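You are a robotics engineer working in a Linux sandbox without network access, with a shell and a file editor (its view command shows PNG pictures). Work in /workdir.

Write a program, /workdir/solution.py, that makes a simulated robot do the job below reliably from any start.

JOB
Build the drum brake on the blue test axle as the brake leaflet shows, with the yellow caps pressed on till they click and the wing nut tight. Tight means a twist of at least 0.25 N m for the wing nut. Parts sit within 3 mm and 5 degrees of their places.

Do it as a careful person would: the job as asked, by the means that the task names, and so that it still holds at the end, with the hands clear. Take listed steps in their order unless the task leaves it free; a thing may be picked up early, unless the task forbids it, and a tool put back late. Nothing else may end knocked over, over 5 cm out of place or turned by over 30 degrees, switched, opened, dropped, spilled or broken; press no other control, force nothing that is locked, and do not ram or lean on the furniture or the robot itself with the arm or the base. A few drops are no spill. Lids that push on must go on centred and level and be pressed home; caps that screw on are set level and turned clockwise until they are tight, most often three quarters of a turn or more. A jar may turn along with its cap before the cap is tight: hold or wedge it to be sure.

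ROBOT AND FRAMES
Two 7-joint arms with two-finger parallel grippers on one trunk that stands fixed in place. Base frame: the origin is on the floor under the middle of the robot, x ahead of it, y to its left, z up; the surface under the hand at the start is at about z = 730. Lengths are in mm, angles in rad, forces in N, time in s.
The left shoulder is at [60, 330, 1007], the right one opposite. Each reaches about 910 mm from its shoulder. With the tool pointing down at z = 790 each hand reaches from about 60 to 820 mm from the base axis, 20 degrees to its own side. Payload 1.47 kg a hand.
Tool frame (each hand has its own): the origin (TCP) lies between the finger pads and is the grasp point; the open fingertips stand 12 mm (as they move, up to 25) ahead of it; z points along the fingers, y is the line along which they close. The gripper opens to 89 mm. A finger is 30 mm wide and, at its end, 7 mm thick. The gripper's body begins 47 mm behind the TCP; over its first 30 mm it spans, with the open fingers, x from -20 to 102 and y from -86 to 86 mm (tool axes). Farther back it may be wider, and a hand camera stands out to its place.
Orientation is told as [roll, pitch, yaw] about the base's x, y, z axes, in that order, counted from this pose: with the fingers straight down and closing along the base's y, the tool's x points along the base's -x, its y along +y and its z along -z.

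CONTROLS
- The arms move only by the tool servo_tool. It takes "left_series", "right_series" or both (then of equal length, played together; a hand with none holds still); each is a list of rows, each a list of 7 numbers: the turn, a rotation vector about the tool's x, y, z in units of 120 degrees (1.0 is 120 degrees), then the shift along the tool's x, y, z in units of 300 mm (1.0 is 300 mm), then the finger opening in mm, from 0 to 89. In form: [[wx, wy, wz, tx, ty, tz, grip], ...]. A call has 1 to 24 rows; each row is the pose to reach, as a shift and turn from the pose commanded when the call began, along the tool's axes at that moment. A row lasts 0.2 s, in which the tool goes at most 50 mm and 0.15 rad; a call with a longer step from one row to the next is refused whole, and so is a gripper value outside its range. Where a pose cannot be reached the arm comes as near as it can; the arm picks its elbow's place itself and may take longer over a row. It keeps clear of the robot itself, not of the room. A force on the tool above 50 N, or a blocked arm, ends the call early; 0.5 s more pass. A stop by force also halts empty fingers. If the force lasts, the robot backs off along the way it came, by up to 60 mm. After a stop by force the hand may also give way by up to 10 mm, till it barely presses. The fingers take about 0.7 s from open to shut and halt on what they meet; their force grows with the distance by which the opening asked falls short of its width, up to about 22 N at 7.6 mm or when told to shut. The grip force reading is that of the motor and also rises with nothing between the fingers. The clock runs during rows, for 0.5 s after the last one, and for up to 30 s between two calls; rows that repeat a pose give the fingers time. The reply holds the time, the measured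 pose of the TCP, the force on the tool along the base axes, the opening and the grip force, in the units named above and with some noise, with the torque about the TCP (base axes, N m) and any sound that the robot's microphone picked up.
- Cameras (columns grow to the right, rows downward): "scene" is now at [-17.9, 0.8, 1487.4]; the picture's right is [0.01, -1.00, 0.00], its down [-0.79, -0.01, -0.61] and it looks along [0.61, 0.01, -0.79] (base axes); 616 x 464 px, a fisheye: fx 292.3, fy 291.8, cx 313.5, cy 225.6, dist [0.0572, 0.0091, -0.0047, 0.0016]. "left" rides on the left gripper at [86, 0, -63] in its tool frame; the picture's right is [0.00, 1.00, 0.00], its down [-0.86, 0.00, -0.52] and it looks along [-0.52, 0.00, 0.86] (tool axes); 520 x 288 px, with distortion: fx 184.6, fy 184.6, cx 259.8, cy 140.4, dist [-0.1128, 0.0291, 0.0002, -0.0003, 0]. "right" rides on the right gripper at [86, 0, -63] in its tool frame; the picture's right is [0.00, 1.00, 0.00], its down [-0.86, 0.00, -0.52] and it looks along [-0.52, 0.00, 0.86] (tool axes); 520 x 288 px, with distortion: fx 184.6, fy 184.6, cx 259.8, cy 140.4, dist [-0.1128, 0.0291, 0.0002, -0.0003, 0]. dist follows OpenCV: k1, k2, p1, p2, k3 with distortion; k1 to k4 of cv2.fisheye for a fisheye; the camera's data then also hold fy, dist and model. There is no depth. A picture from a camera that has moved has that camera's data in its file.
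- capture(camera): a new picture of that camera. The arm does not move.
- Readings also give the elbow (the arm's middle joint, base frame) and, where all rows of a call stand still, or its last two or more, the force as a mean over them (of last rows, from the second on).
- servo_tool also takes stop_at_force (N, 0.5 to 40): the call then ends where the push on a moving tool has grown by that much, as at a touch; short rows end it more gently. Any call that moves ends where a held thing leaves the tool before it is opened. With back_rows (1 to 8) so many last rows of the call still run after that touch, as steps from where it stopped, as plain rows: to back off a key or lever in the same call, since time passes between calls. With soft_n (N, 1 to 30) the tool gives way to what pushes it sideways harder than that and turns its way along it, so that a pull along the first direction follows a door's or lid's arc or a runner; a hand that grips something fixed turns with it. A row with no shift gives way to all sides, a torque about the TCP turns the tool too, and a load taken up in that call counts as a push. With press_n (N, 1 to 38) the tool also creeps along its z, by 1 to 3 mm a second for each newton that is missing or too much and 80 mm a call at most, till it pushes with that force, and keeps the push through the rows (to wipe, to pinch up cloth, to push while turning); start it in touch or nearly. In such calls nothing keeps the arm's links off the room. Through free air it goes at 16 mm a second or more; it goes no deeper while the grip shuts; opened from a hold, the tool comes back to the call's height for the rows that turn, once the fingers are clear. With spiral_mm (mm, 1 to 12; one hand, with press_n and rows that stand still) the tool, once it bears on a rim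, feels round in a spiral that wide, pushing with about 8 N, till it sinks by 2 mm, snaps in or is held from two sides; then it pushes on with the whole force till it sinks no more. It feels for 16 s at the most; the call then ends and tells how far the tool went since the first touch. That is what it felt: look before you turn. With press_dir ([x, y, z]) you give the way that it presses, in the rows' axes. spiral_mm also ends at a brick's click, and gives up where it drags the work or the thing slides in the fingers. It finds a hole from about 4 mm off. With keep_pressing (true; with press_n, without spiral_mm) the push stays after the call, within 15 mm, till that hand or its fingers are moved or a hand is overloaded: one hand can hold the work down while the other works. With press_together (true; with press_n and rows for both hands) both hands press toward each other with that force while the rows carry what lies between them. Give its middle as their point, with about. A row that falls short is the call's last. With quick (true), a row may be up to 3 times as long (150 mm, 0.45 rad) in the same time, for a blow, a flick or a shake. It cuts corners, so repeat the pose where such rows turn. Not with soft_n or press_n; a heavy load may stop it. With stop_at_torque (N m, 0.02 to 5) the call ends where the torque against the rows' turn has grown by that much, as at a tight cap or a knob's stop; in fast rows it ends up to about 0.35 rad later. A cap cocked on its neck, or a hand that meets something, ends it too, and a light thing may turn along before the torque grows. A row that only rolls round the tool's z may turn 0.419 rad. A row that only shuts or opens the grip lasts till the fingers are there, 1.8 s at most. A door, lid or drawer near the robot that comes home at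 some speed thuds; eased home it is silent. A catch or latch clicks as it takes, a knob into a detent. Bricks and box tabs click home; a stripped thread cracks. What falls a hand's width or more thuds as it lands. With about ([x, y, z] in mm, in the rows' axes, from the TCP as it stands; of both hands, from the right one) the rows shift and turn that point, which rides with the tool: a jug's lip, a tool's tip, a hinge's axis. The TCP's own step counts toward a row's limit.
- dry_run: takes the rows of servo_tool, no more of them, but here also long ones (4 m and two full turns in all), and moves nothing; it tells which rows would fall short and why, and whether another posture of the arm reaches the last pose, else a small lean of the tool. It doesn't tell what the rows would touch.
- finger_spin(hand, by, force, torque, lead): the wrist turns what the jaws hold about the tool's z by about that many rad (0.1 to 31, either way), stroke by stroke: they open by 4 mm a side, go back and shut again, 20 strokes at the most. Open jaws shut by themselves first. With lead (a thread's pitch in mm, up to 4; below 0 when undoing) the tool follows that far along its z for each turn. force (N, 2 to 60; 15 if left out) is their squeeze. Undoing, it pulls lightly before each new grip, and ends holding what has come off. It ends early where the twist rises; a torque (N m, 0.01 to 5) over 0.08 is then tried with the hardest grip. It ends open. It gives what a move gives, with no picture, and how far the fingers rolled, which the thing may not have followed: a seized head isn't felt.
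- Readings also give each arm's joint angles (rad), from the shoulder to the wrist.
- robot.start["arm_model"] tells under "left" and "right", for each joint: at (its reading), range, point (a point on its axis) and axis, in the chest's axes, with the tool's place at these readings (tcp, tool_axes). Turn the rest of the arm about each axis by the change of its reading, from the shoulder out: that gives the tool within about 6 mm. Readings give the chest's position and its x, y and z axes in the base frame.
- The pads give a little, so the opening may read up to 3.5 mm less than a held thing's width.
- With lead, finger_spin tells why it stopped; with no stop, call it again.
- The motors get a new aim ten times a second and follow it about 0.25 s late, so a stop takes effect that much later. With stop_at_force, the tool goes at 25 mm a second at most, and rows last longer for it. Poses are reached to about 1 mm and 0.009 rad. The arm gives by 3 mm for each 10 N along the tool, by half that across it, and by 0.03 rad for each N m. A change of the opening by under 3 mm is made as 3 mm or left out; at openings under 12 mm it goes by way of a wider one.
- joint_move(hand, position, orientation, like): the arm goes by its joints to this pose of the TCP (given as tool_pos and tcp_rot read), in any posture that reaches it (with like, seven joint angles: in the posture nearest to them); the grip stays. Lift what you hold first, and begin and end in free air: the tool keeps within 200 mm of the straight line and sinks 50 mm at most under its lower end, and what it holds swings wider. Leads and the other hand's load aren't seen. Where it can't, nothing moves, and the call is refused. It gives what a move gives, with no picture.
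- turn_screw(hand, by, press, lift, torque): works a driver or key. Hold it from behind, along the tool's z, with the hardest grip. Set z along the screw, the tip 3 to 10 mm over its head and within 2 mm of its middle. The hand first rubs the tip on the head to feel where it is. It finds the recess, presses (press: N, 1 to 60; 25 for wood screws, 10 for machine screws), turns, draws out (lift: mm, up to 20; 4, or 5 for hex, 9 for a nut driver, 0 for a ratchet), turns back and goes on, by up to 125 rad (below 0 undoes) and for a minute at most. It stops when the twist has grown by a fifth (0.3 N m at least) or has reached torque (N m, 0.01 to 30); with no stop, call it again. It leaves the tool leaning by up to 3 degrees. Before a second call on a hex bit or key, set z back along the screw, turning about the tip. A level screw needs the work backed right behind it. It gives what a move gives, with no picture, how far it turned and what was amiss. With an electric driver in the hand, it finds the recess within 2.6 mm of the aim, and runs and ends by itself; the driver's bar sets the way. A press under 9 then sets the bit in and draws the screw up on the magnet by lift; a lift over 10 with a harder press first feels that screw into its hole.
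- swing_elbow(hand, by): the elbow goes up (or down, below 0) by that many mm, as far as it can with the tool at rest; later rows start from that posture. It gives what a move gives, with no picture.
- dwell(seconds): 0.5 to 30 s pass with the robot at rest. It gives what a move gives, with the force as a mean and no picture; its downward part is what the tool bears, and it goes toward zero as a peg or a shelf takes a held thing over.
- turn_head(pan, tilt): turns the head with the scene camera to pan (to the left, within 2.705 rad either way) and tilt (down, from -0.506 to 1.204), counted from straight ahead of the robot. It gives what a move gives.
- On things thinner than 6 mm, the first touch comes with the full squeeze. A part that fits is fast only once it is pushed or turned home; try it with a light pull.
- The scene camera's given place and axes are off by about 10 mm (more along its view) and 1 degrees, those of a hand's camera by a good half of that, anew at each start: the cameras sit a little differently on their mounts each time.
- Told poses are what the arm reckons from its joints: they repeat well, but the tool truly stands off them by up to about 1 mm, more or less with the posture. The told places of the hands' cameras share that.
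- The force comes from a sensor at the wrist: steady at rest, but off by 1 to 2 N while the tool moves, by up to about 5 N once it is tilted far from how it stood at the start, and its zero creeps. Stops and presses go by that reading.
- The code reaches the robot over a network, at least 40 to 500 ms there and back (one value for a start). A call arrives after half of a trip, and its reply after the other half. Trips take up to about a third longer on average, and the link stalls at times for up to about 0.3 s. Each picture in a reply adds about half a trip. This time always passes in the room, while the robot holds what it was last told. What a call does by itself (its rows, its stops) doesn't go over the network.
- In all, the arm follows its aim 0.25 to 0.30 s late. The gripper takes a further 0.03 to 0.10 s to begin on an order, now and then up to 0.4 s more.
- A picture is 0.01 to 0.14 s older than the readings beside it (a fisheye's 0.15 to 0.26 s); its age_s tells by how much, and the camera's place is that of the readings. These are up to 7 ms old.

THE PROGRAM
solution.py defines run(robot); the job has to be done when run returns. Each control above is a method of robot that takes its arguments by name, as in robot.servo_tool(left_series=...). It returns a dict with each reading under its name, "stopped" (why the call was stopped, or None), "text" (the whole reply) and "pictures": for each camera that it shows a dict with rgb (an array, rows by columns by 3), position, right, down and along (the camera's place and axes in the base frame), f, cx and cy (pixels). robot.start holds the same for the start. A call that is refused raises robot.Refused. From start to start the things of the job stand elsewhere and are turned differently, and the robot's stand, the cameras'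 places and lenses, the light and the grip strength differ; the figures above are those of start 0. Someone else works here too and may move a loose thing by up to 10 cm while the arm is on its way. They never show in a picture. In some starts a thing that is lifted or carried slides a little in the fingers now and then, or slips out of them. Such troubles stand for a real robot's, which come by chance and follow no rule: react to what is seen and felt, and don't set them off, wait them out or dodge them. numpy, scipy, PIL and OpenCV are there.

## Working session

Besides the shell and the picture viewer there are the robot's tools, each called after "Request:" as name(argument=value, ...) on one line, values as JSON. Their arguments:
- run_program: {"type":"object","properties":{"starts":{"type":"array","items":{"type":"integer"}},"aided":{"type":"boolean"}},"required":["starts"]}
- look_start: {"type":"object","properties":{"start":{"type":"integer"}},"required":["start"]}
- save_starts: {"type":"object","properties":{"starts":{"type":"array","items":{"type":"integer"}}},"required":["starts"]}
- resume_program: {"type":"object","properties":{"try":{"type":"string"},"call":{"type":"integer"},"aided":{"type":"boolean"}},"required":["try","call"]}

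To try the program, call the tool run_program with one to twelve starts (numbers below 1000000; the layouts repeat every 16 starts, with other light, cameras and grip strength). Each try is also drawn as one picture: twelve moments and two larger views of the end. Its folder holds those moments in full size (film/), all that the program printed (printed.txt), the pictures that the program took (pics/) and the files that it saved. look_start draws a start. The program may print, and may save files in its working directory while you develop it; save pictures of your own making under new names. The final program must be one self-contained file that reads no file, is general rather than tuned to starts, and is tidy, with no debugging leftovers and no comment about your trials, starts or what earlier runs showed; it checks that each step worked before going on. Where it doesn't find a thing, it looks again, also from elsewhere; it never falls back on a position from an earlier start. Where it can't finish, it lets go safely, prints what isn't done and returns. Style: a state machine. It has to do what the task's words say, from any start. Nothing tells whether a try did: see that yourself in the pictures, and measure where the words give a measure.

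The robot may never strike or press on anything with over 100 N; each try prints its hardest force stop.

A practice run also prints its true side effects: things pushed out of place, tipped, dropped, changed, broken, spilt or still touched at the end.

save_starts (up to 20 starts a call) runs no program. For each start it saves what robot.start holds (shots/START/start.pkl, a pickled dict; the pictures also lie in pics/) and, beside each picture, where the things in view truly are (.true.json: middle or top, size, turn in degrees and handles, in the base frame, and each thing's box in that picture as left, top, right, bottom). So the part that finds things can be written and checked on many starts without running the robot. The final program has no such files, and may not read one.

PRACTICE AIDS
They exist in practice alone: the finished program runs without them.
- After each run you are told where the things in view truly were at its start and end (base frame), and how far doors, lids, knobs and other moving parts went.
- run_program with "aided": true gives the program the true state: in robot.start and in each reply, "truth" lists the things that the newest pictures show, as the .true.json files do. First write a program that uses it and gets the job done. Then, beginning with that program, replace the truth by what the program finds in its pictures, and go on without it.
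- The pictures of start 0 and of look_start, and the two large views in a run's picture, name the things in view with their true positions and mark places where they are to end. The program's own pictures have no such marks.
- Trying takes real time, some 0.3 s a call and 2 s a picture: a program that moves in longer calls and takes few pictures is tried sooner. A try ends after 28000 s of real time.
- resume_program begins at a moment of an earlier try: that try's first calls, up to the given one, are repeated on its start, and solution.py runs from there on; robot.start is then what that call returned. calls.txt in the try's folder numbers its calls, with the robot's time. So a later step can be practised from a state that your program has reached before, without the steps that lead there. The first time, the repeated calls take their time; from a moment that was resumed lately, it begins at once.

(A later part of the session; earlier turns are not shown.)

Request:
run_program(starts=[297,299,302,288,289,291,293,298])

```text
start 297: the program ran to its end; ended at 2386 s after 1762 calls; force stops 0; side effects: none; picture: runs/034_start297/film.png
truly, at the start (base frame, mm): backing plate middle [517.0, 316.0, 749.0], turned -93.0 degrees; brake cam middle [770.0, -172.0, 752.0], turned -143.0 degrees; leading shoe middle [481.0, -108.0, 741.0], turned 69.0 degrees; trailing shoe middle [484.0, 192.0, 741.0], turned -94.0 degrees; return spring middle [589.0, -168.0, 745.0], turned -101.0 degrees; return spring middle [579.0, 83.0, 743.0], turned -97.0 degrees; link plate middle [648.0, -97.0, 749.0], turned -89.0 degrees; axle sleeve middle [716.0, 114.0, 744.0], turned -23.0 degrees; brake drum middle [697.0, 369.0, 756.0], turned -97.0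 degrees; axle washer middle [646.0, -34.0, 749.0], turned -89.0 degrees; pin cap middle [753.0, 54.0, 736.0], turned 108.0 degrees; pin cap middle [697.0, 39.0, 736.0], turned -116.0 degrees; wing nut middle [465.0, -20.0, 742.0], turned 47.0 degrees; brake parts board middle [648.0, -122.0, 747.0], turned -89.0 degrees
truly, at the end (base frame, mm): backing plate middle [611.0, 90.0, 779.0], turned -90.0 degrees; brake cam middle [569.0, 100.0, 767.0], turned -91.0 degrees; leading shoe middle [612.0, 71.0, 776.0], turned -90.0 degrees; trailing shoe middle [612.0, 129.0, 776.0], turned -90.0 degrees; return spring middle [483.0, -140.0, 735.0], turned -99.0 degrees; return spring middle [589.0, 100.0, 780.0], turned -90.0 degrees; link plate middle [648.0, -97.0, 749.0], turned -89.0 degrees; axle sleeve middle [716.0, 114.0, 744.0], turned -23.0 degrees; brake drum middle [697.0, 369.0, 756.0], turned -97.0 degrees; axle washer middle [646.0, -34.0, 749.0], turned -89.0 degrees; pin cap middle [753.0, 54.0, 736.0], turned 108.0 degrees; pin cap middle [697.0, 39.0, 736.0], turned -116.0 degrees; wing nut middle [465.0, -20.0, 742.0], turned 47.0 degrees; red tape gun middle [593.0, 542.0, 759.0], turned 5.0 degrees
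truly, parts that move: brown carton right bottom flap turns from 90 (shut) to 0 (open) degrees: -0 at the start, -0 to -0 on the way, -0 at the end; brown carton back bottom flap turns from 90 (shut) to 0 (open) degrees: 0 at the start, 0 to 0 on the way, 0 at the end; brown carton right wall turns from 90 (shut) to 0 (open) degrees: 2 at the start, 2 to 2 on the way, 2 at the end; brown carton right top flap turns from 90 (shut) to 0 (open) degrees: -0 at the start, -0 to -0 on the way, -0 at the end
measure_seat: out of reach
measure_seat: out of reach
measure_seat: out of reach
measure_seat: out of reach
measure_seat: out of reach
measure_seat: out of reach
pick: out of reach
pick: out of reach
not done: spring, link, cap, cap, sleeve, drum, washer, nut
left 8 rss 504 cpu 205 real 1805 13:04

start 299: the program ran to its end; ended at 2480 s after 1534 calls; force stops 0; side effects: none; picture: runs/034_start299/film.png
truly, at the start (base frame, mm): backing plate middle [407.0, 333.0, 749.0], turned -111.0 degrees; brake cam middle [650.0, 175.0, 752.0], turned -176.0 degrees; leading shoe middle [318.0, -231.0, 741.0], turned 170.0 degrees; trailing shoe middle [397.0, 149.0, 741.0], turned -30.0 degrees; return spring middle [557.0, 108.0, 743.0], turned -141.0 degrees; return spring middle [374.0, 27.0, 735.0], turned 44.0 degrees; link plate middle [516.0, -128.0, 749.0], turned -94.0 degrees; axle sleeve middle [441.0, -8.0, 744.0], turned 94.0 degrees; brake drum middle [620.0, 281.0, 756.0], turned 3.0 degrees; axle washer middle [521.0, -65.0, 749.0], turned -94.0 degrees; pin cap middle [590.0, -241.0, 746.0], turned -157.0 degrees; pin cap middle [383.0, -255.0, 736.0], turned 142.0 degrees; wing nut middle [343.0, -109.0, 742.0], turned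 157.0 degrees; brake parts board middle [514.0, -153.0, 747.0], turned -94.0 degrees
truly, at the end (base frame, mm): backing plate middle [510.0, 89.0, 779.0], turned -90.0 degrees; brake cam middle [468.0, 100.0, 767.0], turned 90.0 degrees; leading shoe middle [510.0, 71.0, 776.0], turned -90.0 degrees; trailing shoe middle [511.0, 128.0, 776.0], turned -89.0 degrees; return spring middle [488.0, 99.0, 780.0], turned -90.0 degrees; return spring middle [531.0, 99.0, 780.0], turned 90.0 degrees; link plate middle [551.0, 100.0, 788.0], turned -90.0 degrees; brake drum middle [510.0, 101.0, 796.0], turned -18.0 degrees; axle washer middle [510.0, 100.0, 823.0], turned -80.0 degrees; pin cap middle [552.0, 87.0, 796.0], turned -129.0 degrees; pin cap middle [552.0, 113.0, 796.0], turned 172.0 degrees; wing nut middle [510.0, 100.0, 837.0], turned -70.0 degrees; red tape gun middle [493.0, 542.0, 759.0], turned 5.0 degrees; brown carton back bottom flap middle [381.0, 770.0, 741.0], turned to 0.0 degrees (shut 90.0, open 0.0)
truly, parts that move: brown carton right bottom flap turns from 90 (shut) to 0 (open) degrees: -0 at the start, -0 to -0 on the way, -0 at the end; brown carton back bottom flap turns from 90 (shut) to 0 (open) degrees: 0 at the start, 0 to 0 on the way, 0 at the end; brown carton back wall turns from 90 (shut) to 0 (open) degrees: 178 at the start, 178 to 178 on the way, 178 at the end; brown carton right wall turns from 90 (shut) to 0 (open) degrees: 2 at the start, 2 to 2 on the way, 2 at the end; brown carton right top flap turns from 90 (shut) to 0 (open) degrees: -0 at the start, -0 to -0 on the way, -0 at the end; light switch rocker turns from -7 (shut) to 7 (open) degrees: 7 at the start, 7 to 7 on the way, 7 at the end
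pick: the fingers met something
pick: the fingers met something
pick: the fingers met something
pick: the fingers met something
pick: the fingers stopped at 0.0 mm
measure_seat: out of reach
measure_seat: out of reach
wing nut tightened to 0.52 N m
left 0 rss 518 cpu 275 real 2192 13:10

start 302: the program ran to its end; ended at 1470 s after 1094 calls; force stops 0; side effects: none; picture: runs/034_start302/film.png
truly, at the start (base frame, mm): backing plate middle [351.0, 277.0, 749.0], turned -11.0 degrees; brake cam middle [319.0, 106.0, 752.0], turned 113.0 degrees; leading shoe middle [315.0, -201.0, 741.0], turned 7.0 degrees; trailing shoe middle [333.0, -18.0, 741.0], turned -180.0 degrees; return spring middle [512.0, 96.0, 743.0], turned 102.0 degrees; return spring middle [470.0, -272.0, 735.0], turned 16.0 degrees; link plate middle [510.0, -110.0, 749.0], turned -90.0 degrees; axle sleeve middle [617.0, -50.0, 744.0], turned 164.0 degrees; brake drum middle [543.0, 316.0, 756.0], turned 62.0 degrees; axle washer middle [510.0, -47.0, 749.0], turned -90.0 degrees; pin cap middle [336.0, 65.0, 736.0], turned 116.0 degrees; pin cap middle [385.0, -48.0, 736.0], turned -124.0 degrees; wing nut middle [570.0, -242.0, 752.0], turned -141.0 degrees; brake parts board middle [510.0, -135.0, 747.0], turned -90.0 degrees; brake leaflet middle [788.0, 84.0, 863.0], turned -102.0 degrees
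truly, at the end (base frame, mm): backing plate middle [460.0, 89.0, 779.0], turned -91.0 degrees; brake cam middle [419.0, 100.0, 767.0], turned 89.0 degrees; leading shoe middle [460.0, 71.0, 776.0], turned -90.0 degrees; trailing shoe middle [461.0, 129.0, 776.0], turned -90.0 degrees; return spring middle [438.0, 100.0, 780.0], turned 90.0 degrees; return spring middle [481.0, 99.0, 780.0], turned 89.0 degrees; link plate middle [501.0, 100.0, 788.0], turned -90.0 degrees; axle sleeve middle [460.0, 100.0, 790.0], turned 177.0 degrees; brake drum middle [460.0, 100.0, 796.0], turned 54.0 degrees; axle washer middle [460.0, 100.0, 823.0], turned -75.0 degrees; pin cap middle [502.0, 87.0, 796.0], turned 129.0 degrees; pin cap middle [502.0, 113.0, 796.0], turned -95.0 degrees; wing nut middle [460.0, 100.0, 837.0], turned -70.0 degrees; red tape gun middle [444.0, 542.0, 759.0], turned 5.0 degrees; brown carton back bottom flap middle [331.0, 770.0, 741.0], turned to 0.0 degrees (shut 90.0, open 0.0)
truly, parts that move: brown carton right bottom flap turns from 90 (shut) to 0 (open) degrees: -0 at the start, -0 to -0 on the way, -0 at the end; brown carton right wall turns from 90 (shut) to 0 (open) degrees: 2 at the start, 2 to 2 on the way, 2 at the end; brown carton back bottom flap turns from 90 (shut) to 0 (open) degrees: 0 at the start, 0 to 0 on the way, 0 at the end; brown carton back wall turns from 90 (shut) to 0 (open) degrees: 178 at the start, 178 to 178 on the way, 178 at the end; brown carton right top flap turns from 90 (shut) to 0 (open) degrees: -0 at the start, -0 to -0 on the way, -0 at the end; light switch rocker turns from -7 (shut) to 7 (open) degrees: 7 at the start, 7 to 7 on the way, 7 at the end
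wing nut tightened to 0.56 N m
left 0 rss 777 cpu 167 real 1306 12:56

start 288: the program ran to its end; ended at 1415 s after 998 calls; force stops 0; side effects: none; picture: runs/034_start288/film.png
truly, at the start (base frame, mm): backing plate middle [354.0, 282.0, 749.0], turned 97.0 degrees; brake cam middle [375.0, 116.0, 752.0], turned 75.0 degrees; leading shoe middle [314.0, -53.0, 741.0], turned -180.0 degrees; trailing shoe middle [334.0, -175.0, 741.0], turned -5.0 degrees; return spring middle [528.0, 171.0, 735.0], turned 45.0 degrees; return spring middle [452.0, -276.0, 745.0], turned -153.0 degrees; link plate middle [523.0, -154.0, 749.0], turned -91.0 degrees; axle sleeve middle [590.0, 21.0, 744.0], turned 95.0 degrees; brake drum middle [564.0, 301.0, 756.0], turned -96.0 degrees; axle washer middle [524.0, -91.0, 749.0], turned -91.0 degrees; pin cap middle [674.0, -294.0, 736.0], turned -129.0 degrees; pin cap middle [376.0, -319.0, 736.0], turned 67.0 degrees; wing nut middle [596.0, -311.0, 744.0], turned 92.0 degrees; brake parts board middle [523.0, -179.0, 747.0], turned -91.0 degrees
truly, at the end (base frame, mm): backing plate middle [460.0, 40.0, 779.0], turned -90.0 degrees; brake cam middle [418.0, 51.0, 767.0], turned 90.0 degrees; leading shoe middle [461.0, 22.0, 776.0], turned -91.0 degrees; trailing shoe middle [461.0, 80.0, 776.0], turned -90.0 degrees; return spring middle [438.0, 51.0, 780.0], turned 90.0 degrees; return spring middle [482.0, 51.0, 780.0], turned -90.0 degrees; link plate middle [502.0, 50.0, 788.0], turned -91.0 degrees; brake drum middle [460.0, 51.0, 796.0], turned -162.0 degrees; axle washer middle [460.0, 51.0, 823.0], turned -75.0 degrees; pin cap middle [502.0, 64.0, 796.0], turned -84.0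 degrees; pin cap middle [502.0, 38.0, 796.0], turned 113.0 degrees; wing nut middle [460.0, 50.0, 837.0], turned 106.0 degrees; red tape gun middle [443.0, 492.0, 759.0], turned 5.0 degrees; brown carton back bottom flap middle [331.0, 720.0, 741.0], turned to 0.0 degrees (shut 90.0, open 0.0); brown carton back wall middle [420.0, 720.0, 741.0], turned to 178.0 degrees (shut 90.0, open 0.0); brake parts board middle [523.0, -179.0, 747.0], turned -91.0 degrees
truly, parts that move: brown carton right bottom flap turns from 90 (shut) to 0 (open) degrees: -0 at the start, -0 to -0 on the way, -0 at the end; brown carton right wall turns from 90 (shut) to 0 (open) degrees: 2 at the start, 2 to 2 on the way, 2 at the end; brown carton back bottom flap turns from 90 (shut) to 0 (open) degrees: 0 at the start, 0 to 0 on the way, 0 at the end; brown carton back wall turns from 90 (shut) to 0 (open) degrees: 178 at the start, 178 to 178 on the way, 178 at the end; brown carton right top flap turns from 90 (shut) to 0 (open) degrees: -0 at the start, -0 to -0 on the way, -0 at the end; brown carton back top flap turns from 90 (shut) to 0 (open) degrees: 0 at the start, 0 to 0 on the way, 0 at the end
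wing nut tightened to 0.56 N m
left 0 rss 512 cpu 120 real 1389 12:58

start 289: the program ran to its end; ended at 1449 s after 1013 calls; force stops 0; side effects: none; picture: runs/034_start289/film.png
truly, at the start (base frame, mm): backing plate middle [285.0, 145.0, 749.0], turned -176.0 degrees; brake cam middle [551.0, 111.0, 752.0], turned 50.0 degrees; leading shoe middle [263.0, -149.0, 741.0], turned 96.0 degrees; trailing shoe middle [271.0, -10.0, 741.0], turned 137.0 degrees; return spring middle [323.0, -319.0, 735.0], turned 112.0 degrees; return spring middle [524.0, -96.0, 735.0], turned -32.0 degrees; link plate middle [467.0, -218.0, 749.0], turned -85.0 degrees; axle sleeve middle [342.0, -228.0, 744.0], turned -160.0 degrees; brake drum middle [458.0, 144.0, 756.0], turned 90.0 degrees; axle washer middle [461.0, -155.0, 749.0], turned -85.0 degrees; pin cap middle [228.0, -260.0, 736.0], turned 130.0 degrees; pin cap middle [512.0, -280.0, 746.0], turned -83.0 degrees; wing nut middle [455.0, 0.0, 750.0], turned -22.0 degrees; brake parts board middle [469.0, -242.0, 747.0], turned -85.0 degrees; red tape gun middle [394.0, 442.0, 759.0], turned 5.0 degrees; brake leaflet middle [721.0, -72.0, 863.0], turned -78.0 degrees
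truly, at the end (base frame, mm): backing plate middle [410.0, -11.0, 779.0], turned -91.0 degrees; brake cam middle [368.0, 1.0, 767.0], turned 89.0 degrees; leading shoe middle [410.0, -29.0, 776.0], turned -91.0 degrees; trailing shoe middle [411.0, 29.0, 776.0], turned -90.0 degrees; return spring middle [387.0, 0.0, 780.0], turned -90.0 degrees; link plate middle [452.0, 0.0, 788.0], turned -90.0 degrees; axle sleeve middle [410.0, 0.0, 790.0], turned -141.0 degrees; brake drum middle [410.0, 0.0, 796.0], turned 54.0 degrees; axle washer middle [411.0, 0.0, 823.0], turned -70.0 degrees; pin cap middle [452.0, 13.0, 796.0], turned 154.0 degrees; pin cap middle [452.0, -13.0, 796.0], turned -55.0 degrees; wing nut middle [410.0, 0.0, 837.0], turned 104.0 degrees; red tape gun middle [394.0, 442.0, 759.0], turned 5.0 degrees; brown carton back bottom flap middle [281.0, 670.0, 741.0], turned to 0.0 degrees (shut 90.0, open 0.0); brown carton back wall middle [370.0, 670.0, 741.0], turned to 178.0 degrees (shut 90.0, open 0.0); brake parts board middle [469.0, -242.0, 747.0], turned -85.0 degrees
truly, parts that move: brown carton right bottom flap turns from 90 (shut) to 0 (open) degrees: -0 at the start, -0 to -0 on the way, -0 at the end; brown carton right wall turns from 90 (shut) to 0 (open) degrees: 2 at the start, 2 to 2 on the way, 2 at the end; brown carton back bottom flap turns from 90 (shut) to 0 (open) degrees: 0 at the start, 0 to 0 on the way, 0 at the end; brown carton back wall turns from 90 (shut) to 0 (open) degrees: 178 at the start, 178 to 178 on the way, 178 at the end; brown carton right top flap turns from 90 (shut) to 0 (open) degrees: -0 at the start, -0 to -0 on the way, -0 at the end; brown carton back top flap turns from 90 (shut) to 0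 (open) degrees: 0 at the start, 0 to 0 on the way, 0 at the end
wing nut tightened to 0.76 N m
left 0 rss 595 cpu 160 real 1191 12:54

start 291: the program ran to its end; ended at 2246 s after 1440 calls; force stops 0; side effects: none; picture: runs/034_start291/film.png
truly, at the start (base frame, mm): backing plate middle [273.0, 309.0, 749.0], turned -47.0 degrees; brake cam middle [243.0, -181.0, 752.0], turned -53.0 degrees; leading shoe middle [262.0, -251.0, 741.0], turned 80.0 degrees; trailing shoe middle [235.0, 97.0, 741.0], turned 3.0 degrees; return spring middle [558.0, 120.0, 735.0], turned -89.0 degrees; return spring middle [466.0, 87.0, 743.0], turned 155.0 degrees; link plate middle [445.0, -110.0, 749.0], turned -88.0 degrees; axle sleeve middle [527.0, 267.0, 744.0], turned 130.0 degrees; brake drum middle [473.0, 375.0, 756.0], turned -101.0 degrees; axle washer middle [443.0, -47.0, 749.0], turned -88.0 degrees; pin cap middle [528.0, 79.0, 736.0], turned 89.0 degrees; pin cap middle [388.0, 56.0, 744.0], turned 17.0 degrees; wing nut middle [614.0, -141.0, 742.0], turned 127.0 degrees; brake parts board middle [446.0, -135.0, 747.0], turned -88.0 degrees; brake leaflet middle [721.0, 153.0, 863.0], turned -95.0 degrees; red tape gun middle [394.0, 542.0, 759.0], turned 5.0 degrees
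truly, at the end (base frame, mm): backing plate middle [410.0, 89.0, 779.0], turned -91.0 degrees; brake cam middle [368.0, 100.0, 767.0], turned -90.0 degrees; leading shoe middle [411.0, 71.0, 776.0], turned -90.0 degrees; trailing shoe middle [411.0, 129.0, 776.0], turned -90.0 degrees; return spring middle [433.0, 99.0, 780.0], turned -90.0 degrees; return spring middle [389.0, 100.0, 780.0], turned 90.0 degrees; link plate middle [452.0, 100.0, 788.0], turned -91.0 degrees; brake drum middle [410.0, 100.0, 796.0], turned -162.0 degrees; axle washer middle [409.0, 100.0, 823.0], turned -106.0 degrees; pin cap middle [452.0, 113.0, 796.0], turned 89.0 degrees; pin cap middle [452.0, 87.0, 796.0], turned 63.0 degrees; wing nut middle [410.0, 100.0, 837.0], turned -59.0 degrees; red tape gun middle [394.0, 542.0, 759.0], turned 5.0 degrees; brake parts board middle [446.0, -135.0, 747.0], turned -88.0 degrees; brown carton back bottom flap middle [281.0, 770.0, 741.0], turned to 0.0 degrees (shut 90.0, open 0.0); brown carton back wall middle [370.0, 770.0, 741.0], turned to 178.0 degrees (shut 90.0, open 0.0)
truly, parts that move: brown carton right bottom flap turns from 90 (shut) to 0 (open) degrees: -0 at the start, -0 to -0 on the way, -0 at the end; brown carton right wall turns from 90 (shut) to 0 (open) degrees: 2 at the start, 2 to 2 on the way, 2 at the end; brown carton back bottom flap turns from 90 (shut) to 0 (open) degrees: 0 at the start, 0 to 0 on the way, 0 at the end; brown carton back wall turns from 90 (shut) to 0 (open) degrees: 178 at the start, 178 to 178 on the way, 178 at the end; brown carton right top flap turns from 90 (shut) to 0 (open) degrees: -0 at the start, -0 to -0 on the way, -0 at the end; brown carton back top flap turns from 90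 (shut) to 0 (open) degrees: 0 at the start, 0 to 0 on the way, 0 at the end
pick: the fingers met something
pick: out of reach
insert: the part sticks
recover: out of reach
recover: out of reach
recover: out of reach
recover: out of reach
recover: out of reach
recover: out of reach
recover: out of reach
pick: the fingers stopped at 18.0 mm
wing nut tightened to 0.52 N m
left 0 rss 512 cpu 192 real 2014 13:07

start 293: the program ran to its end; ended at 1471 s after 1122 calls; force stops 0; side effects: none; picture: runs/034_start293/film.png
truly, at the start (base frame, mm): backing plate middle [370.0, 152.0, 749.0], turned 10.0 degrees; brake cam middle [689.0, -394.0, 752.0], turned 136.0 degrees; leading shoe middle [337.0, -366.0, 741.0], turned 99.0 degrees; trailing shoe middle [373.0, -113.0, 741.0], turned 156.0 degrees; return spring middle [301.0, -175.0, 735.0], turned -87.0 degrees; return spring middle [478.0, -79.0, 743.0], turned 9.0 degrees; link plate middle [513.0, -275.0, 749.0], turned -92.0 degrees; axle sleeve middle [497.0, 27.0, 744.0], turned 101.0 degrees; brake drum middle [541.0, 123.0, 756.0], turned -91.0 degrees; axle washer middle [515.0, -212.0, 749.0], turned -92.0 degrees; pin cap middle [613.0, -55.0, 736.0], turned 118.0 degrees; pin cap middle [310.0, -269.0, 736.0], turned -162.0 degrees; wing nut middle [621.0, -130.0, 742.0], turned 70.0 degrees; brake parts board middle [512.0, -300.0, 747.0], turned -92.0 degrees
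truly, at the end (base frame, mm): backing plate middle [510.0, -60.0, 779.0], turned -90.0 degrees; brake cam middle [468.0, -50.0, 767.0], turned 91.0 degrees; leading shoe middle [511.0, -79.0, 776.0], turned -90.0 degrees; trailing shoe middle [511.0, -20.0, 776.0], turned -90.0 degrees; return spring middle [532.0, -50.0, 780.0], turned -90.0 degrees; return spring middle [489.0, -49.0, 780.0], turned -89.0 degrees; link plate middle [551.0, -50.0, 788.0], turned -90.0 degrees; axle sleeve middle [511.0, -50.0, 790.0], turned 102.0 degrees; brake drum middle [510.0, -50.0, 796.0], turned -88.0 degrees; pin cap middle [552.0, -63.0, 796.0], turned 121.0 degrees; pin cap middle [552.0, -37.0, 796.0], turned -147.0 degrees; wing nut middle [510.0, -50.0, 837.0], turned 100.0 degrees; red tape gun middle [493.0, 392.0, 759.0], turned 5.0 degrees; brown carton back bottom flap middle [381.0, 620.0, 741.0], turned to 0.0 degrees (shut 90.0, open 0.0); brown carton back wall middle [470.0, 620.0, 741.0], turned to 178.0 degrees (shut 90.0, open 0.0); brake parts board middle [515.0, -300.0, 747.0], turned -92.0 degrees
truly, parts that move: brown carton right bottom flap turns from 90 (shut) to 0 (open) degrees: -0 at the start, -0 to -0 on the way, -0 at the end; brown carton back bottom flap turns from 90 (shut) to 0 (open) degrees: 0 at the start, 0 to 0 on the way, 0 at the end; brown carton right wall turns from 90 (shut) to 0 (open) degrees: 2 at the start, 2 to 2 on the way, 2 at the end; brown carton right top flap turns from 90 (shut) to 0 (open) degrees: -0 at the start, -0 to -0 on the way, -0 at the end; brown carton back wall turns from 90 (shut) to 0 (open) degrees: 178 at the start, 178 to 178 on the way, 178 at the end; brown carton back top flap turns from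 90 (shut) to 0 (open) degrees: 0 at the start, 0 to 0 on the way, 0 at the end
pick: the fingers stopped at 0.0 mm
wing nut tightened to 0.58 N m
left 0 rss 510 cpu 174 real 1400 12:58

start 298: the program ran to its end; ended at 2150 s after 1579 calls; force stops 0; side effects: none; picture: runs/034_start298/film.png
truly, at the start (base frame, mm): backing plate middle [465.0, 197.0, 749.0], turned 82.0 degrees; brake cam middle [586.0, 98.0, 740.0], turned -38.0 degrees; leading shoe middle [404.0, 27.0, 741.0], turned -30.0 degrees; trailing shoe middle [407.0, -252.0, 741.0], turned 178.0 degrees; return spring middle [409.0, -123.0, 735.0], turned 142.0 degrees; return spring middle [491.0, -110.0, 735.0], turned 122.0 degrees; link plate middle [610.0, -210.0, 749.0], turned -90.0 degrees; axle sleeve middle [670.0, -95.0, 741.0], turned 1.0 degrees; brake drum middle [641.0, 158.0, 756.0], turned -178.0 degrees; axle washer middle [610.0, -147.0, 749.0], turned -90.0 degrees; pin cap middle [637.0, -72.0, 736.0], turned -153.0 degrees; pin cap middle [708.0, 68.0, 736.0], turned -101.0 degrees; wing nut middle [482.0, -334.0, 742.0], turned 170.0 degrees; brake parts board middle [610.0, -235.0, 747.0], turned -90.0 degrees
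truly, at the end (base frame, mm): backing plate middle [560.0, -11.0, 779.0], turned -90.0 degrees; brake cam middle [518.0, 0.0, 767.0], turned -91.0 degrees; leading shoe middle [561.0, -29.0, 776.0], turned -91.0 degrees; trailing shoe middle [561.0, 29.0, 776.0], turned -90.0 degrees; return spring middle [582.0, 1.0, 780.0], turned 89.0 degrees; return spring middle [539.0, 1.0, 780.0], turned 90.0 degrees; link plate middle [602.0, 0.0, 788.0], turned -90.0 degrees; axle sleeve middle [560.0, 0.0, 790.0], turned -32.0 degrees; brake drum middle [560.0, 0.0, 796.0], turned 126.0 degrees; axle washer middle [561.0, 0.0, 823.0], turned -72.0 degrees; pin cap middle [602.0, -13.0, 796.0], turned -155.0 degrees; pin cap middle [602.0, 13.0, 796.0], turned -116.0 degrees; wing nut middle [560.0, 0.0, 837.0], turned -84.0 degrees; red tape gun middle [543.0, 442.0, 759.0], turned 5.0 degrees; brown carton back bottom flap middle [431.0, 670.0, 741.0], turned to 0.0 degrees (shut 90.0, open 0.0); brown carton back wall middle [520.0, 670.0, 741.0], turned to 178.0 degrees (shut 90.0, open 0.0)
truly, parts that move: brown carton right bottom flap turns from 90 (shut) to 0 (open) degrees: -0 at the start, -0 to -0 on the way, -0 at the end; brown carton back bottom flap turns from 90 (shut) to 0 (open) degrees: 0 at the start, 0 to 0 on the way, 0 at the end; brown carton right wall turns from 90 (shut) to 0 (open) degrees: 2 at the start, 2 to 2 on the way, 2 at the end; brown carton back wall turns from 90 (shut) to 0 (open) degrees: 178 at the start, 178 to 178 on the way, 178 at the end; brown carton right top flap turns from 90 (shut) to 0 (open) degrees: -0 at the start, -0 to -0 on the way, -0 at the end; brown carton back top flap turns from 90 (shut) to 0 (open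) degrees: 0 at the start, 0 to 0 on the way, 0 at the end
measure_seat: it found no way there; nothing moved
insert: the part sticks
solution.py:1641: UserWarning: Gimbal lock detected. Setting third angle to zero since it is not possible to uniquely determine all angles.
  state = state()
pick: the fingers stopped at 0.0 mm
pick: the fingers stopped at 0.0 mm
the drum slipped out
wing nut tightened to 0.50 N m
left 0 rss 654 cpu 265 real 1859 13:05
```

```bash
cd /workdir/dev && cat p50_hand.py && cat tr.sh
```

```text
# ---------------------------------------------------------------------------
# One arm with its gripper and camera.
# ---------------------------------------------------------------------------

class Dropped(Exception):
    """The held part has left the fingers."""


class Snag(Exception):
    """A move or a step did not go as planned."""


def lean_of(R):
    """The turn, as a vector, that takes a tool from straight down to where R points it."""
    return unit(np.cross(-UP, R[:, 2])) * math.acos(np.clip(-R[2, 2], -1, 1))


def yaw_of(R):
    return heading(-(turn(-lean_of(R)) @ R)[:, 0])


def rise(T, boxes, points, floor=TABLE):
    """How far boxes in the frame T must go up to be clear above the floor and the points."""
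    corners = apply(T, box_corners(boxes)).reshape(-1, 3)
    low, high = corners.min(0), corners.max(0)
    near = (points[:, 2] > low[2] - 25) & ((points[:, :2] > low[:2]) & (points[:, :2] < high[:2])).all(1)
    local = apply(inv(T), points[near]).astype(np.float32)
    down = np.where(np.abs(T[2, :3]) < 1e-6, 1e-6, -T[2, :3])
    enter, leave = -np.inf, np.inf
    for k in range(3):
        first, last = np.sort(boxes[:, :, k] / down[k], 1).astype(np.float32).T
        start = local[:, k] / np.float32(down[k])
        enter, leave = np.maximum(enter, first[:, None] - start), np.minimum(leave, last[:, None] - start)
    return float(leave[enter < leave].max(initial=max(floor - low[2], -25)))


def grown(boxes, margin):
    return boxes + [[-margin], [margin]]


def cover(points, cell=24):
    """A few boxes that hold all the points between them."""
    columns = np.floor(points[:, :2] / cell).astype(int) @ [1, 1000]
    return np.array([(inside.min(0), inside.max(0)) for column in np.unique(columns) for inside in [points[columns == column]]])


def between(A, B, step, turn_step=0.14):
    """Poses on the straight way from A to B, without A."""
    shift, spin = B[:3, 3] - A[:3, 3], turn_vector(A[:3, :3].T @ B[:3, :3])
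    n = max(1, math.ceil(np.linalg.norm(shift) / step), math.ceil(np.linalg.norm(spin) / turn_step))
    return [pose(A[:3, 3] + shift * k / n, A[:3, :3] @ turn(spin * k / n)) for k in range(1, n + 1)]


class Hand:
    FLANGE, WRIST_OFFSET, ARM = 247.0, 76.0, 649.0
    EASY_POSTURE = [-0.4, -0.8, 0.0, 2.5, 0.0, 1.4, -2.3]

    def __init__(self, robot, side):
        self.robot, self.side = robot, side
        self.sign = 1 if side == 'left' else -1
        self.shoulder = np.array([60.0, 330.0 * self.sign, 1007.0])
        self.home = pose([300, 430 * self.sign, 1020], rz(rad(70 * self.sign)) @ DOWN)
        self.mount, self.wood, self.axle = np.eye(4), None, None
        self.load = self.grasp = self.load_width = None
        self.refused, self.heard, self.idle = [], '', np.zeros((2, 3))
        self.note(robot.start)
        self.aim, self.opening = self.at, min(WIDE, self.width)

    def note(self, reply):
        def reading(name):
            return np.array(reply[f'{self.side}_{name}'], float)

        self.at = pose(reading('tool_pos'), Rotation.from_euler('xyz', reading('tcp_rot')).as_matrix() @ DOWN)
        self.force, self.torque = reading('wrist_force'), reading('ft_torque')
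        self.width, self.joints = float(reading('gripper_width')), reading('joint angles')
        self.heard += str(reply.get('heard') or '')

    @property
    def push(self):
        """The force on the tool, beyond what it bore when it last stood in free air."""
        return self.force - self.idle[0]

    @property
    def wrench(self):
        return self.torque - self.idle[1]

    def look(self):
        return Picture(self.robot.capture(camera=self.side)['pictures'][self.side], self)

    # What the arm can reach.

    def bearing(self, T):
        return heading(T[:3, 3] - self.FLANGE * T[:3, 2] - self.shoulder)

    def wrist_turn(self, T):
        """The last joint's angle: it ends at 0 and at a full turn, where the camera faces the elbow."""
        return (yaw_of(T[:3, :3]) - self.bearing(T)) % (2 * PI)

    def present_turn(self):
        joint = PI + self.sign * self.joints[6]
        return joint + wrap(self.wrist_turn(self.aim) - joint)

    @property
    def twisted(self):
        """Whether the upper arm has wound so far round that the shoulder may run out of travel."""
        return abs(self.joints[2]) > 1.2

    @property
    def flipped(self):
        """Whether the wrist has rolled over, so that it now bends the way in which it has little travel."""
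        return abs(self.joints[4]) > 1.6 and self.joints[5] < 0

    def slack(self, T):
        """How many mm the arm has to spare at a pose; below 0 where it cannot take it."""
        if any(np.linalg.norm(T[:2, 3] - other[:2, 3]) < 25 and np.trace(T[:3, :3].T @ other[:3, :3]) > 2.93
               for other in self.refused):
            return -1.0
        arm = T[:3, 3] - self.FLANGE * T[:3, 2] - self.shoulder
        along = arm @ T[:3, 2]
        stretch = math.hypot(np.linalg.norm(arm - along * T[:3, 2]) - self.WRIST_OFFSET, along)
        fold = math.atan2(np.linalg.norm(np.cross(arm, T[:3, 2])), along)
        return min(self.ARM - 8 - stretch, stretch - 150, arm[0] - 60, 600 + self.sign * arm[1],
                   200 * (rad(155) - abs(self.wrist_turn(T) - PI)), 200 * (rad(140) - fold), 200 * (fold - rad(25)))

    def forearm_meets(self, T, points):
        """Whether points stand where the forearm may come down, on its way from the shoulder to a pose."""
        flange = T[:3, 3] - self.FLANGE * T[:3, 2]
        along, aside, _ = ((points - flange) @ rz(heading(self.shoulder - flange))).T
        return bool(((along > 0) & (np.abs(aside) < 110) & (points[:, 2] > flange[2] - 121 + 0.4 * along)).any())

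    # Moves.

    def rows(self, poses):
        """The poses as rows for the robot, with turns that run on smoothly past a half turn."""
        rows, last = [], np.zeros(3)
        for T in poses:
            shift, spin = np.split(untwist(inv(self.aim) @ T), 2)
            last = min(spin, spin - 2 * PI * unit(spin), key=lambda option: np.linalg.norm(option - last))
            rows.append([*map(float, last / rad(120)), *map(float, shift / 300), float(self.opening)])
        return {self.side + '_series': rows}

    def play(self, poses, **options):
        """Goes through the poses; tells whether a stop that was asked for ended it."""
        while poses:
            chunk, poses = poses[:24], poses[24:]
            reply = self.robot.servo_tool(**self.rows(chunk), **options)
            self.note(reply)
            stopped = reply['stopped'] or ''
            self.aim = self.at if stopped else chunk[-1]
            if self.load and ('left the tool' in stopped or self.width < self.load_width - 4.5):
                raise Dropped
            if 'left the tool' in stopped:
                reached = np.argmin([np.linalg.norm(untwist(inv(self.at) @ T) * [1, 1, 1, 100, 100, 100]) for T in chunk])
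                poses = between(self.at, chunk[reached], 10.0) + chunk[reached + 1:] + poses
            elif stopped and 'asked' not in stopped and 'spiral_mm' not in options:
                raise Snag(stopped)
            elif stopped:
                return True
        return False

    def move(self, T, step=40.0, rest=0, **options):
        return self.play(between(self.aim, T, step) + [T] * rest, **options)

    def move_by(self, shift, step=40.0, **options):
        return self.move(shifted(self.aim, shift), step, **options)

    def settle(self, T, step=15.0, within=0.6):
        """Goes to a pose in free air and corrects what is left over."""
        self.move(T, step, rest=1)
        for _ in range(3):
            error, skew = self.at[:3, 3] - T[:3, 3], turn_vector(self.at[:3, :3] @ T[:3, :3].T)
            if np.linalg.norm(error * [1, 1, 0.5]) < within and np.abs(skew).max() < 0.012:
                break
            if np.linalg.norm(error) > 15 or np.linalg.norm(skew) > 0.1:
                self.aim = self.at
                raise Snag('the arm fell short')
            self.aim = pose(T[:3, 3] + np.where(np.abs(error) > 1.5, 1, 0.7) * error,
                            turn(np.where(np.abs(skew) > 0.009, skew, 0)) @ T[:3, :3])
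            self.move(T, step, rest=1)
        self.idle = np.array([self.force, self.torque])

    def relax(self):
        """Goes home by the joints, which also sorts out an awkward posture."""
        self.note(self.robot.joint_move(hand=self.side, position=self.home[:3, 3].tolist(), like=self.EASY_POSTURE,
                                        orientation=Rotation.from_matrix(self.home[:3, :3] @ DOWN).as_euler('xyz').tolist()))
        self.aim = self.at

    def lower(self, z, step, force):
        """Goes straight down to a height; tells whether something stopped it on the way."""
        return z < self.aim[2, 3] - 0.1 and self.move_by(UP * (z - self.aim[2, 3]), step, rest=1, stop_at_force=force)

    def bear_down(self, force, rows, **options):
        """Presses straight down with a force, for the time of so many rows."""
        self.play([self.aim] * rows, press_n=force, press_dir=(-self.aim[2, :3]).tolist(), **options)
        self.aim = self.at

    def set_fingers(self, opening):
        self.opening = opening
        self.play([self.aim] * 3)

    def grip(self, width):
        """Grips with full force; the fingers lengthen as they shut, so they go no farther than that takes."""
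        self.set_fingers(width - 12 if width > 25 else 0)

    def boxes(self):
        more = cover(apply(self.grasp, self.load.shape.points)) if self.load else finger_boxes(self.opening)
        return np.vstack([finger_boxes(self.width), BODY_BOXES, more])

    def cruise(self, T, boxes, obstacles):
        """The height at which to pass a place: low with a load, which then has not far to fall."""
        if not self.load:
            return T[2, 3] + max(0, rise(T, boxes, obstacles, TABLE + 40))
        low = shifted(T, UP * (TABLE - T[2, 3]))
        return TABLE + rise(low, boxes, obstacles)

    def route(self, goal, obstacles, corners=()):
        """Poses that lead up, over the obstacles and down to the goal, with the wrist turning the way it can."""
        start = self.aim
        ends = [np.r_[T[:3, 3], lean_of(T[:3, :3]), self.bearing(T) + wrist]
                for T, wrist in ((start, self.present_turn()), (goal, self.wrist_turn(goal)))]
        way = ends[1] - ends[0]
        step, margin = (28.0, 9.0) if self.load else (42.0, 14.0)
        track = np.array([start[:2, 3], *corners, goal[:2, 3]])
        lengths = np.r_[0, np.cumsum(np.linalg.norm(np.diff(track, axis=0), axis=1) + 1e-6)]
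        n = max(1, math.ceil(math.hypot(lengths[-1], way[2]) / step), math.ceil(np.linalg.norm(way[3:]) / 0.13))
        stages = np.linspace(*ends, n + 1)
        for k in (0, 1):
            stages[:, k] = np.interp(np.linspace(0, lengths[-1], n + 1), lengths, track[:, k])
        poses = [pose(v[:3], turn(v[3:6]) @ rz(v[6]) @ DOWN) for v in stages]
        boxes = grown(self.boxes(), margin)
        heights = ndimage.maximum_filter1d([self.cruise(T, boxes, obstacles) for T in poses], 3)
        heights[[0, -1]] = np.maximum(heights[[0, -1]], [start[2, 3], goal[2, 3]])
        heights = (heights - step * np.abs(np.subtract.outer(range(n + 1), range(n + 1)))).max(1)
        over = [shifted(T, UP * (z - T[2, 3])) for T, z in zip(poses, heights)]
        path = between(start, over[0], step / 2) + [over[0]] if heights[0] > start[2, 3] + 1 else []
        for A, B in zip(over, over[1:]):
            path += between(A, B, 48.0, 0.148)
        return path + ([over[-1]] + between(over[-1], goal, step / 2) if heights[-1] > goal[2, 3] + 1 else [])

    def can_follow(self, path):
        picks = sorted({*np.linspace(0, len(path) - 1, 12).astype(int)})
        return 'short' not in self.robot.dry_run(**self.rows([path[k] for k in picks]))['text']

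    def reach(self, goal, obstacles, corners=()):
        """Goes over the obstacles to the goal, by way of the corners if it can; tells whether it got there."""
        path = self.route(goal, obstacles, corners)
        if not self.can_follow(path):
            if len(corners):
                return self.reach(goal, obstacles)
            self.refused.append(goal)
            return False
        self.play(path + [goal] * 2)
        error = untwist(inv(goal) @ self.at)
        if np.linalg.norm(error[:3]) > 12 or np.linalg.norm(error[3:]) > 0.1:
            self.aim = self.at
            self.refused.append(goal)
            return False
        return True

    def go(self, goal, obstacles, corners=()):
        if not self.reach(goal, obstacles, corners):
            raise Snag('out of reach')

    def clear_of(self, T, obstacles, margin):
        """The pose, raised as far as the hand and its load need to be clear."""
        return shifted(T, UP * max(0, rise(T, grown(self.boxes(), margin), obstacles)))

    def sight(self, work, target, distance, obstacles):
        """Pictures of a point in the posture that will work on it, so that the arm's own error drops out."""
        pictures = []
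        for direction in ((0.2, -0.34, 1), (-0.2, -0.34, 1), (0, 0.08, 1)):
            for shortening in (1, 0.5, 0):
                ray = LENS[:3, :3] @ unit(shortening * np.array(direction) + (1 - shortening) * np.array([0, 0.08, 1]))
                T = self.clear_of(pose(target - work[:3, :3] @ (LENS[:3, 3] + distance * ray), work[:3, :3]), obstacles, 15)
                if self.slack(T) > -6 and self.reach(T, obstacles):
                    pictures.append(self.look())
                    break
        if not pictures or not self.can_follow([work]):
            self.refused.append(work)
            raise Snag('out of reach')
        return pictures

    def view(self, target, distance, obstacles, stances):
        """Takes a picture of a point from the cheapest stance that the arm can take, or gives None.

        A stance is a cost, the tool's yaw and its pitch; the pitch STEEP looks straight down."""
        present, boxes, choices = self.present_turn(), grown(self.boxes(), 14.0), []
        for cost, yaw, pitch in stances:
            R = rz(yaw) @ ry(pitch) @ DOWN
            T = pose(target - R @ (LENS[:3, 3] + distance * SIGHT), R)
            slack = self.slack(T)
            if slack > 0:
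                choices.append((cost + 0.25 * abs(self.wrist_turn(T) - present) + 0.02 * max(0, 30 - slack), T))
        tries = 0
        for _, T in sorted(choices, key=lambda choice: choice[0]):
            if tries < 8 and self.slack(T) > 0 and rise(T, boxes, obstacles, TABLE + 30) <= 0:
                tries += 1
                if self.reach(T, obstacles):
                    return self.look()
        return None
# tr.sh RUN [from-pattern]: compact trace
f=$(ls -d /workdir/runs/$1* | head -1)/trace.txt
grep -v "^     pic\|^CHOOSE\|^DECIDE\|^MEASURE\|^     axle" $f | sed 's/stopped in row/STOP/; s/(left hand): //; s/(right hand): //; s/stop_at_//; s/  */ /g; s/\[ /[/g; s/PRINT //' | cut -c1-${W:-170}
```

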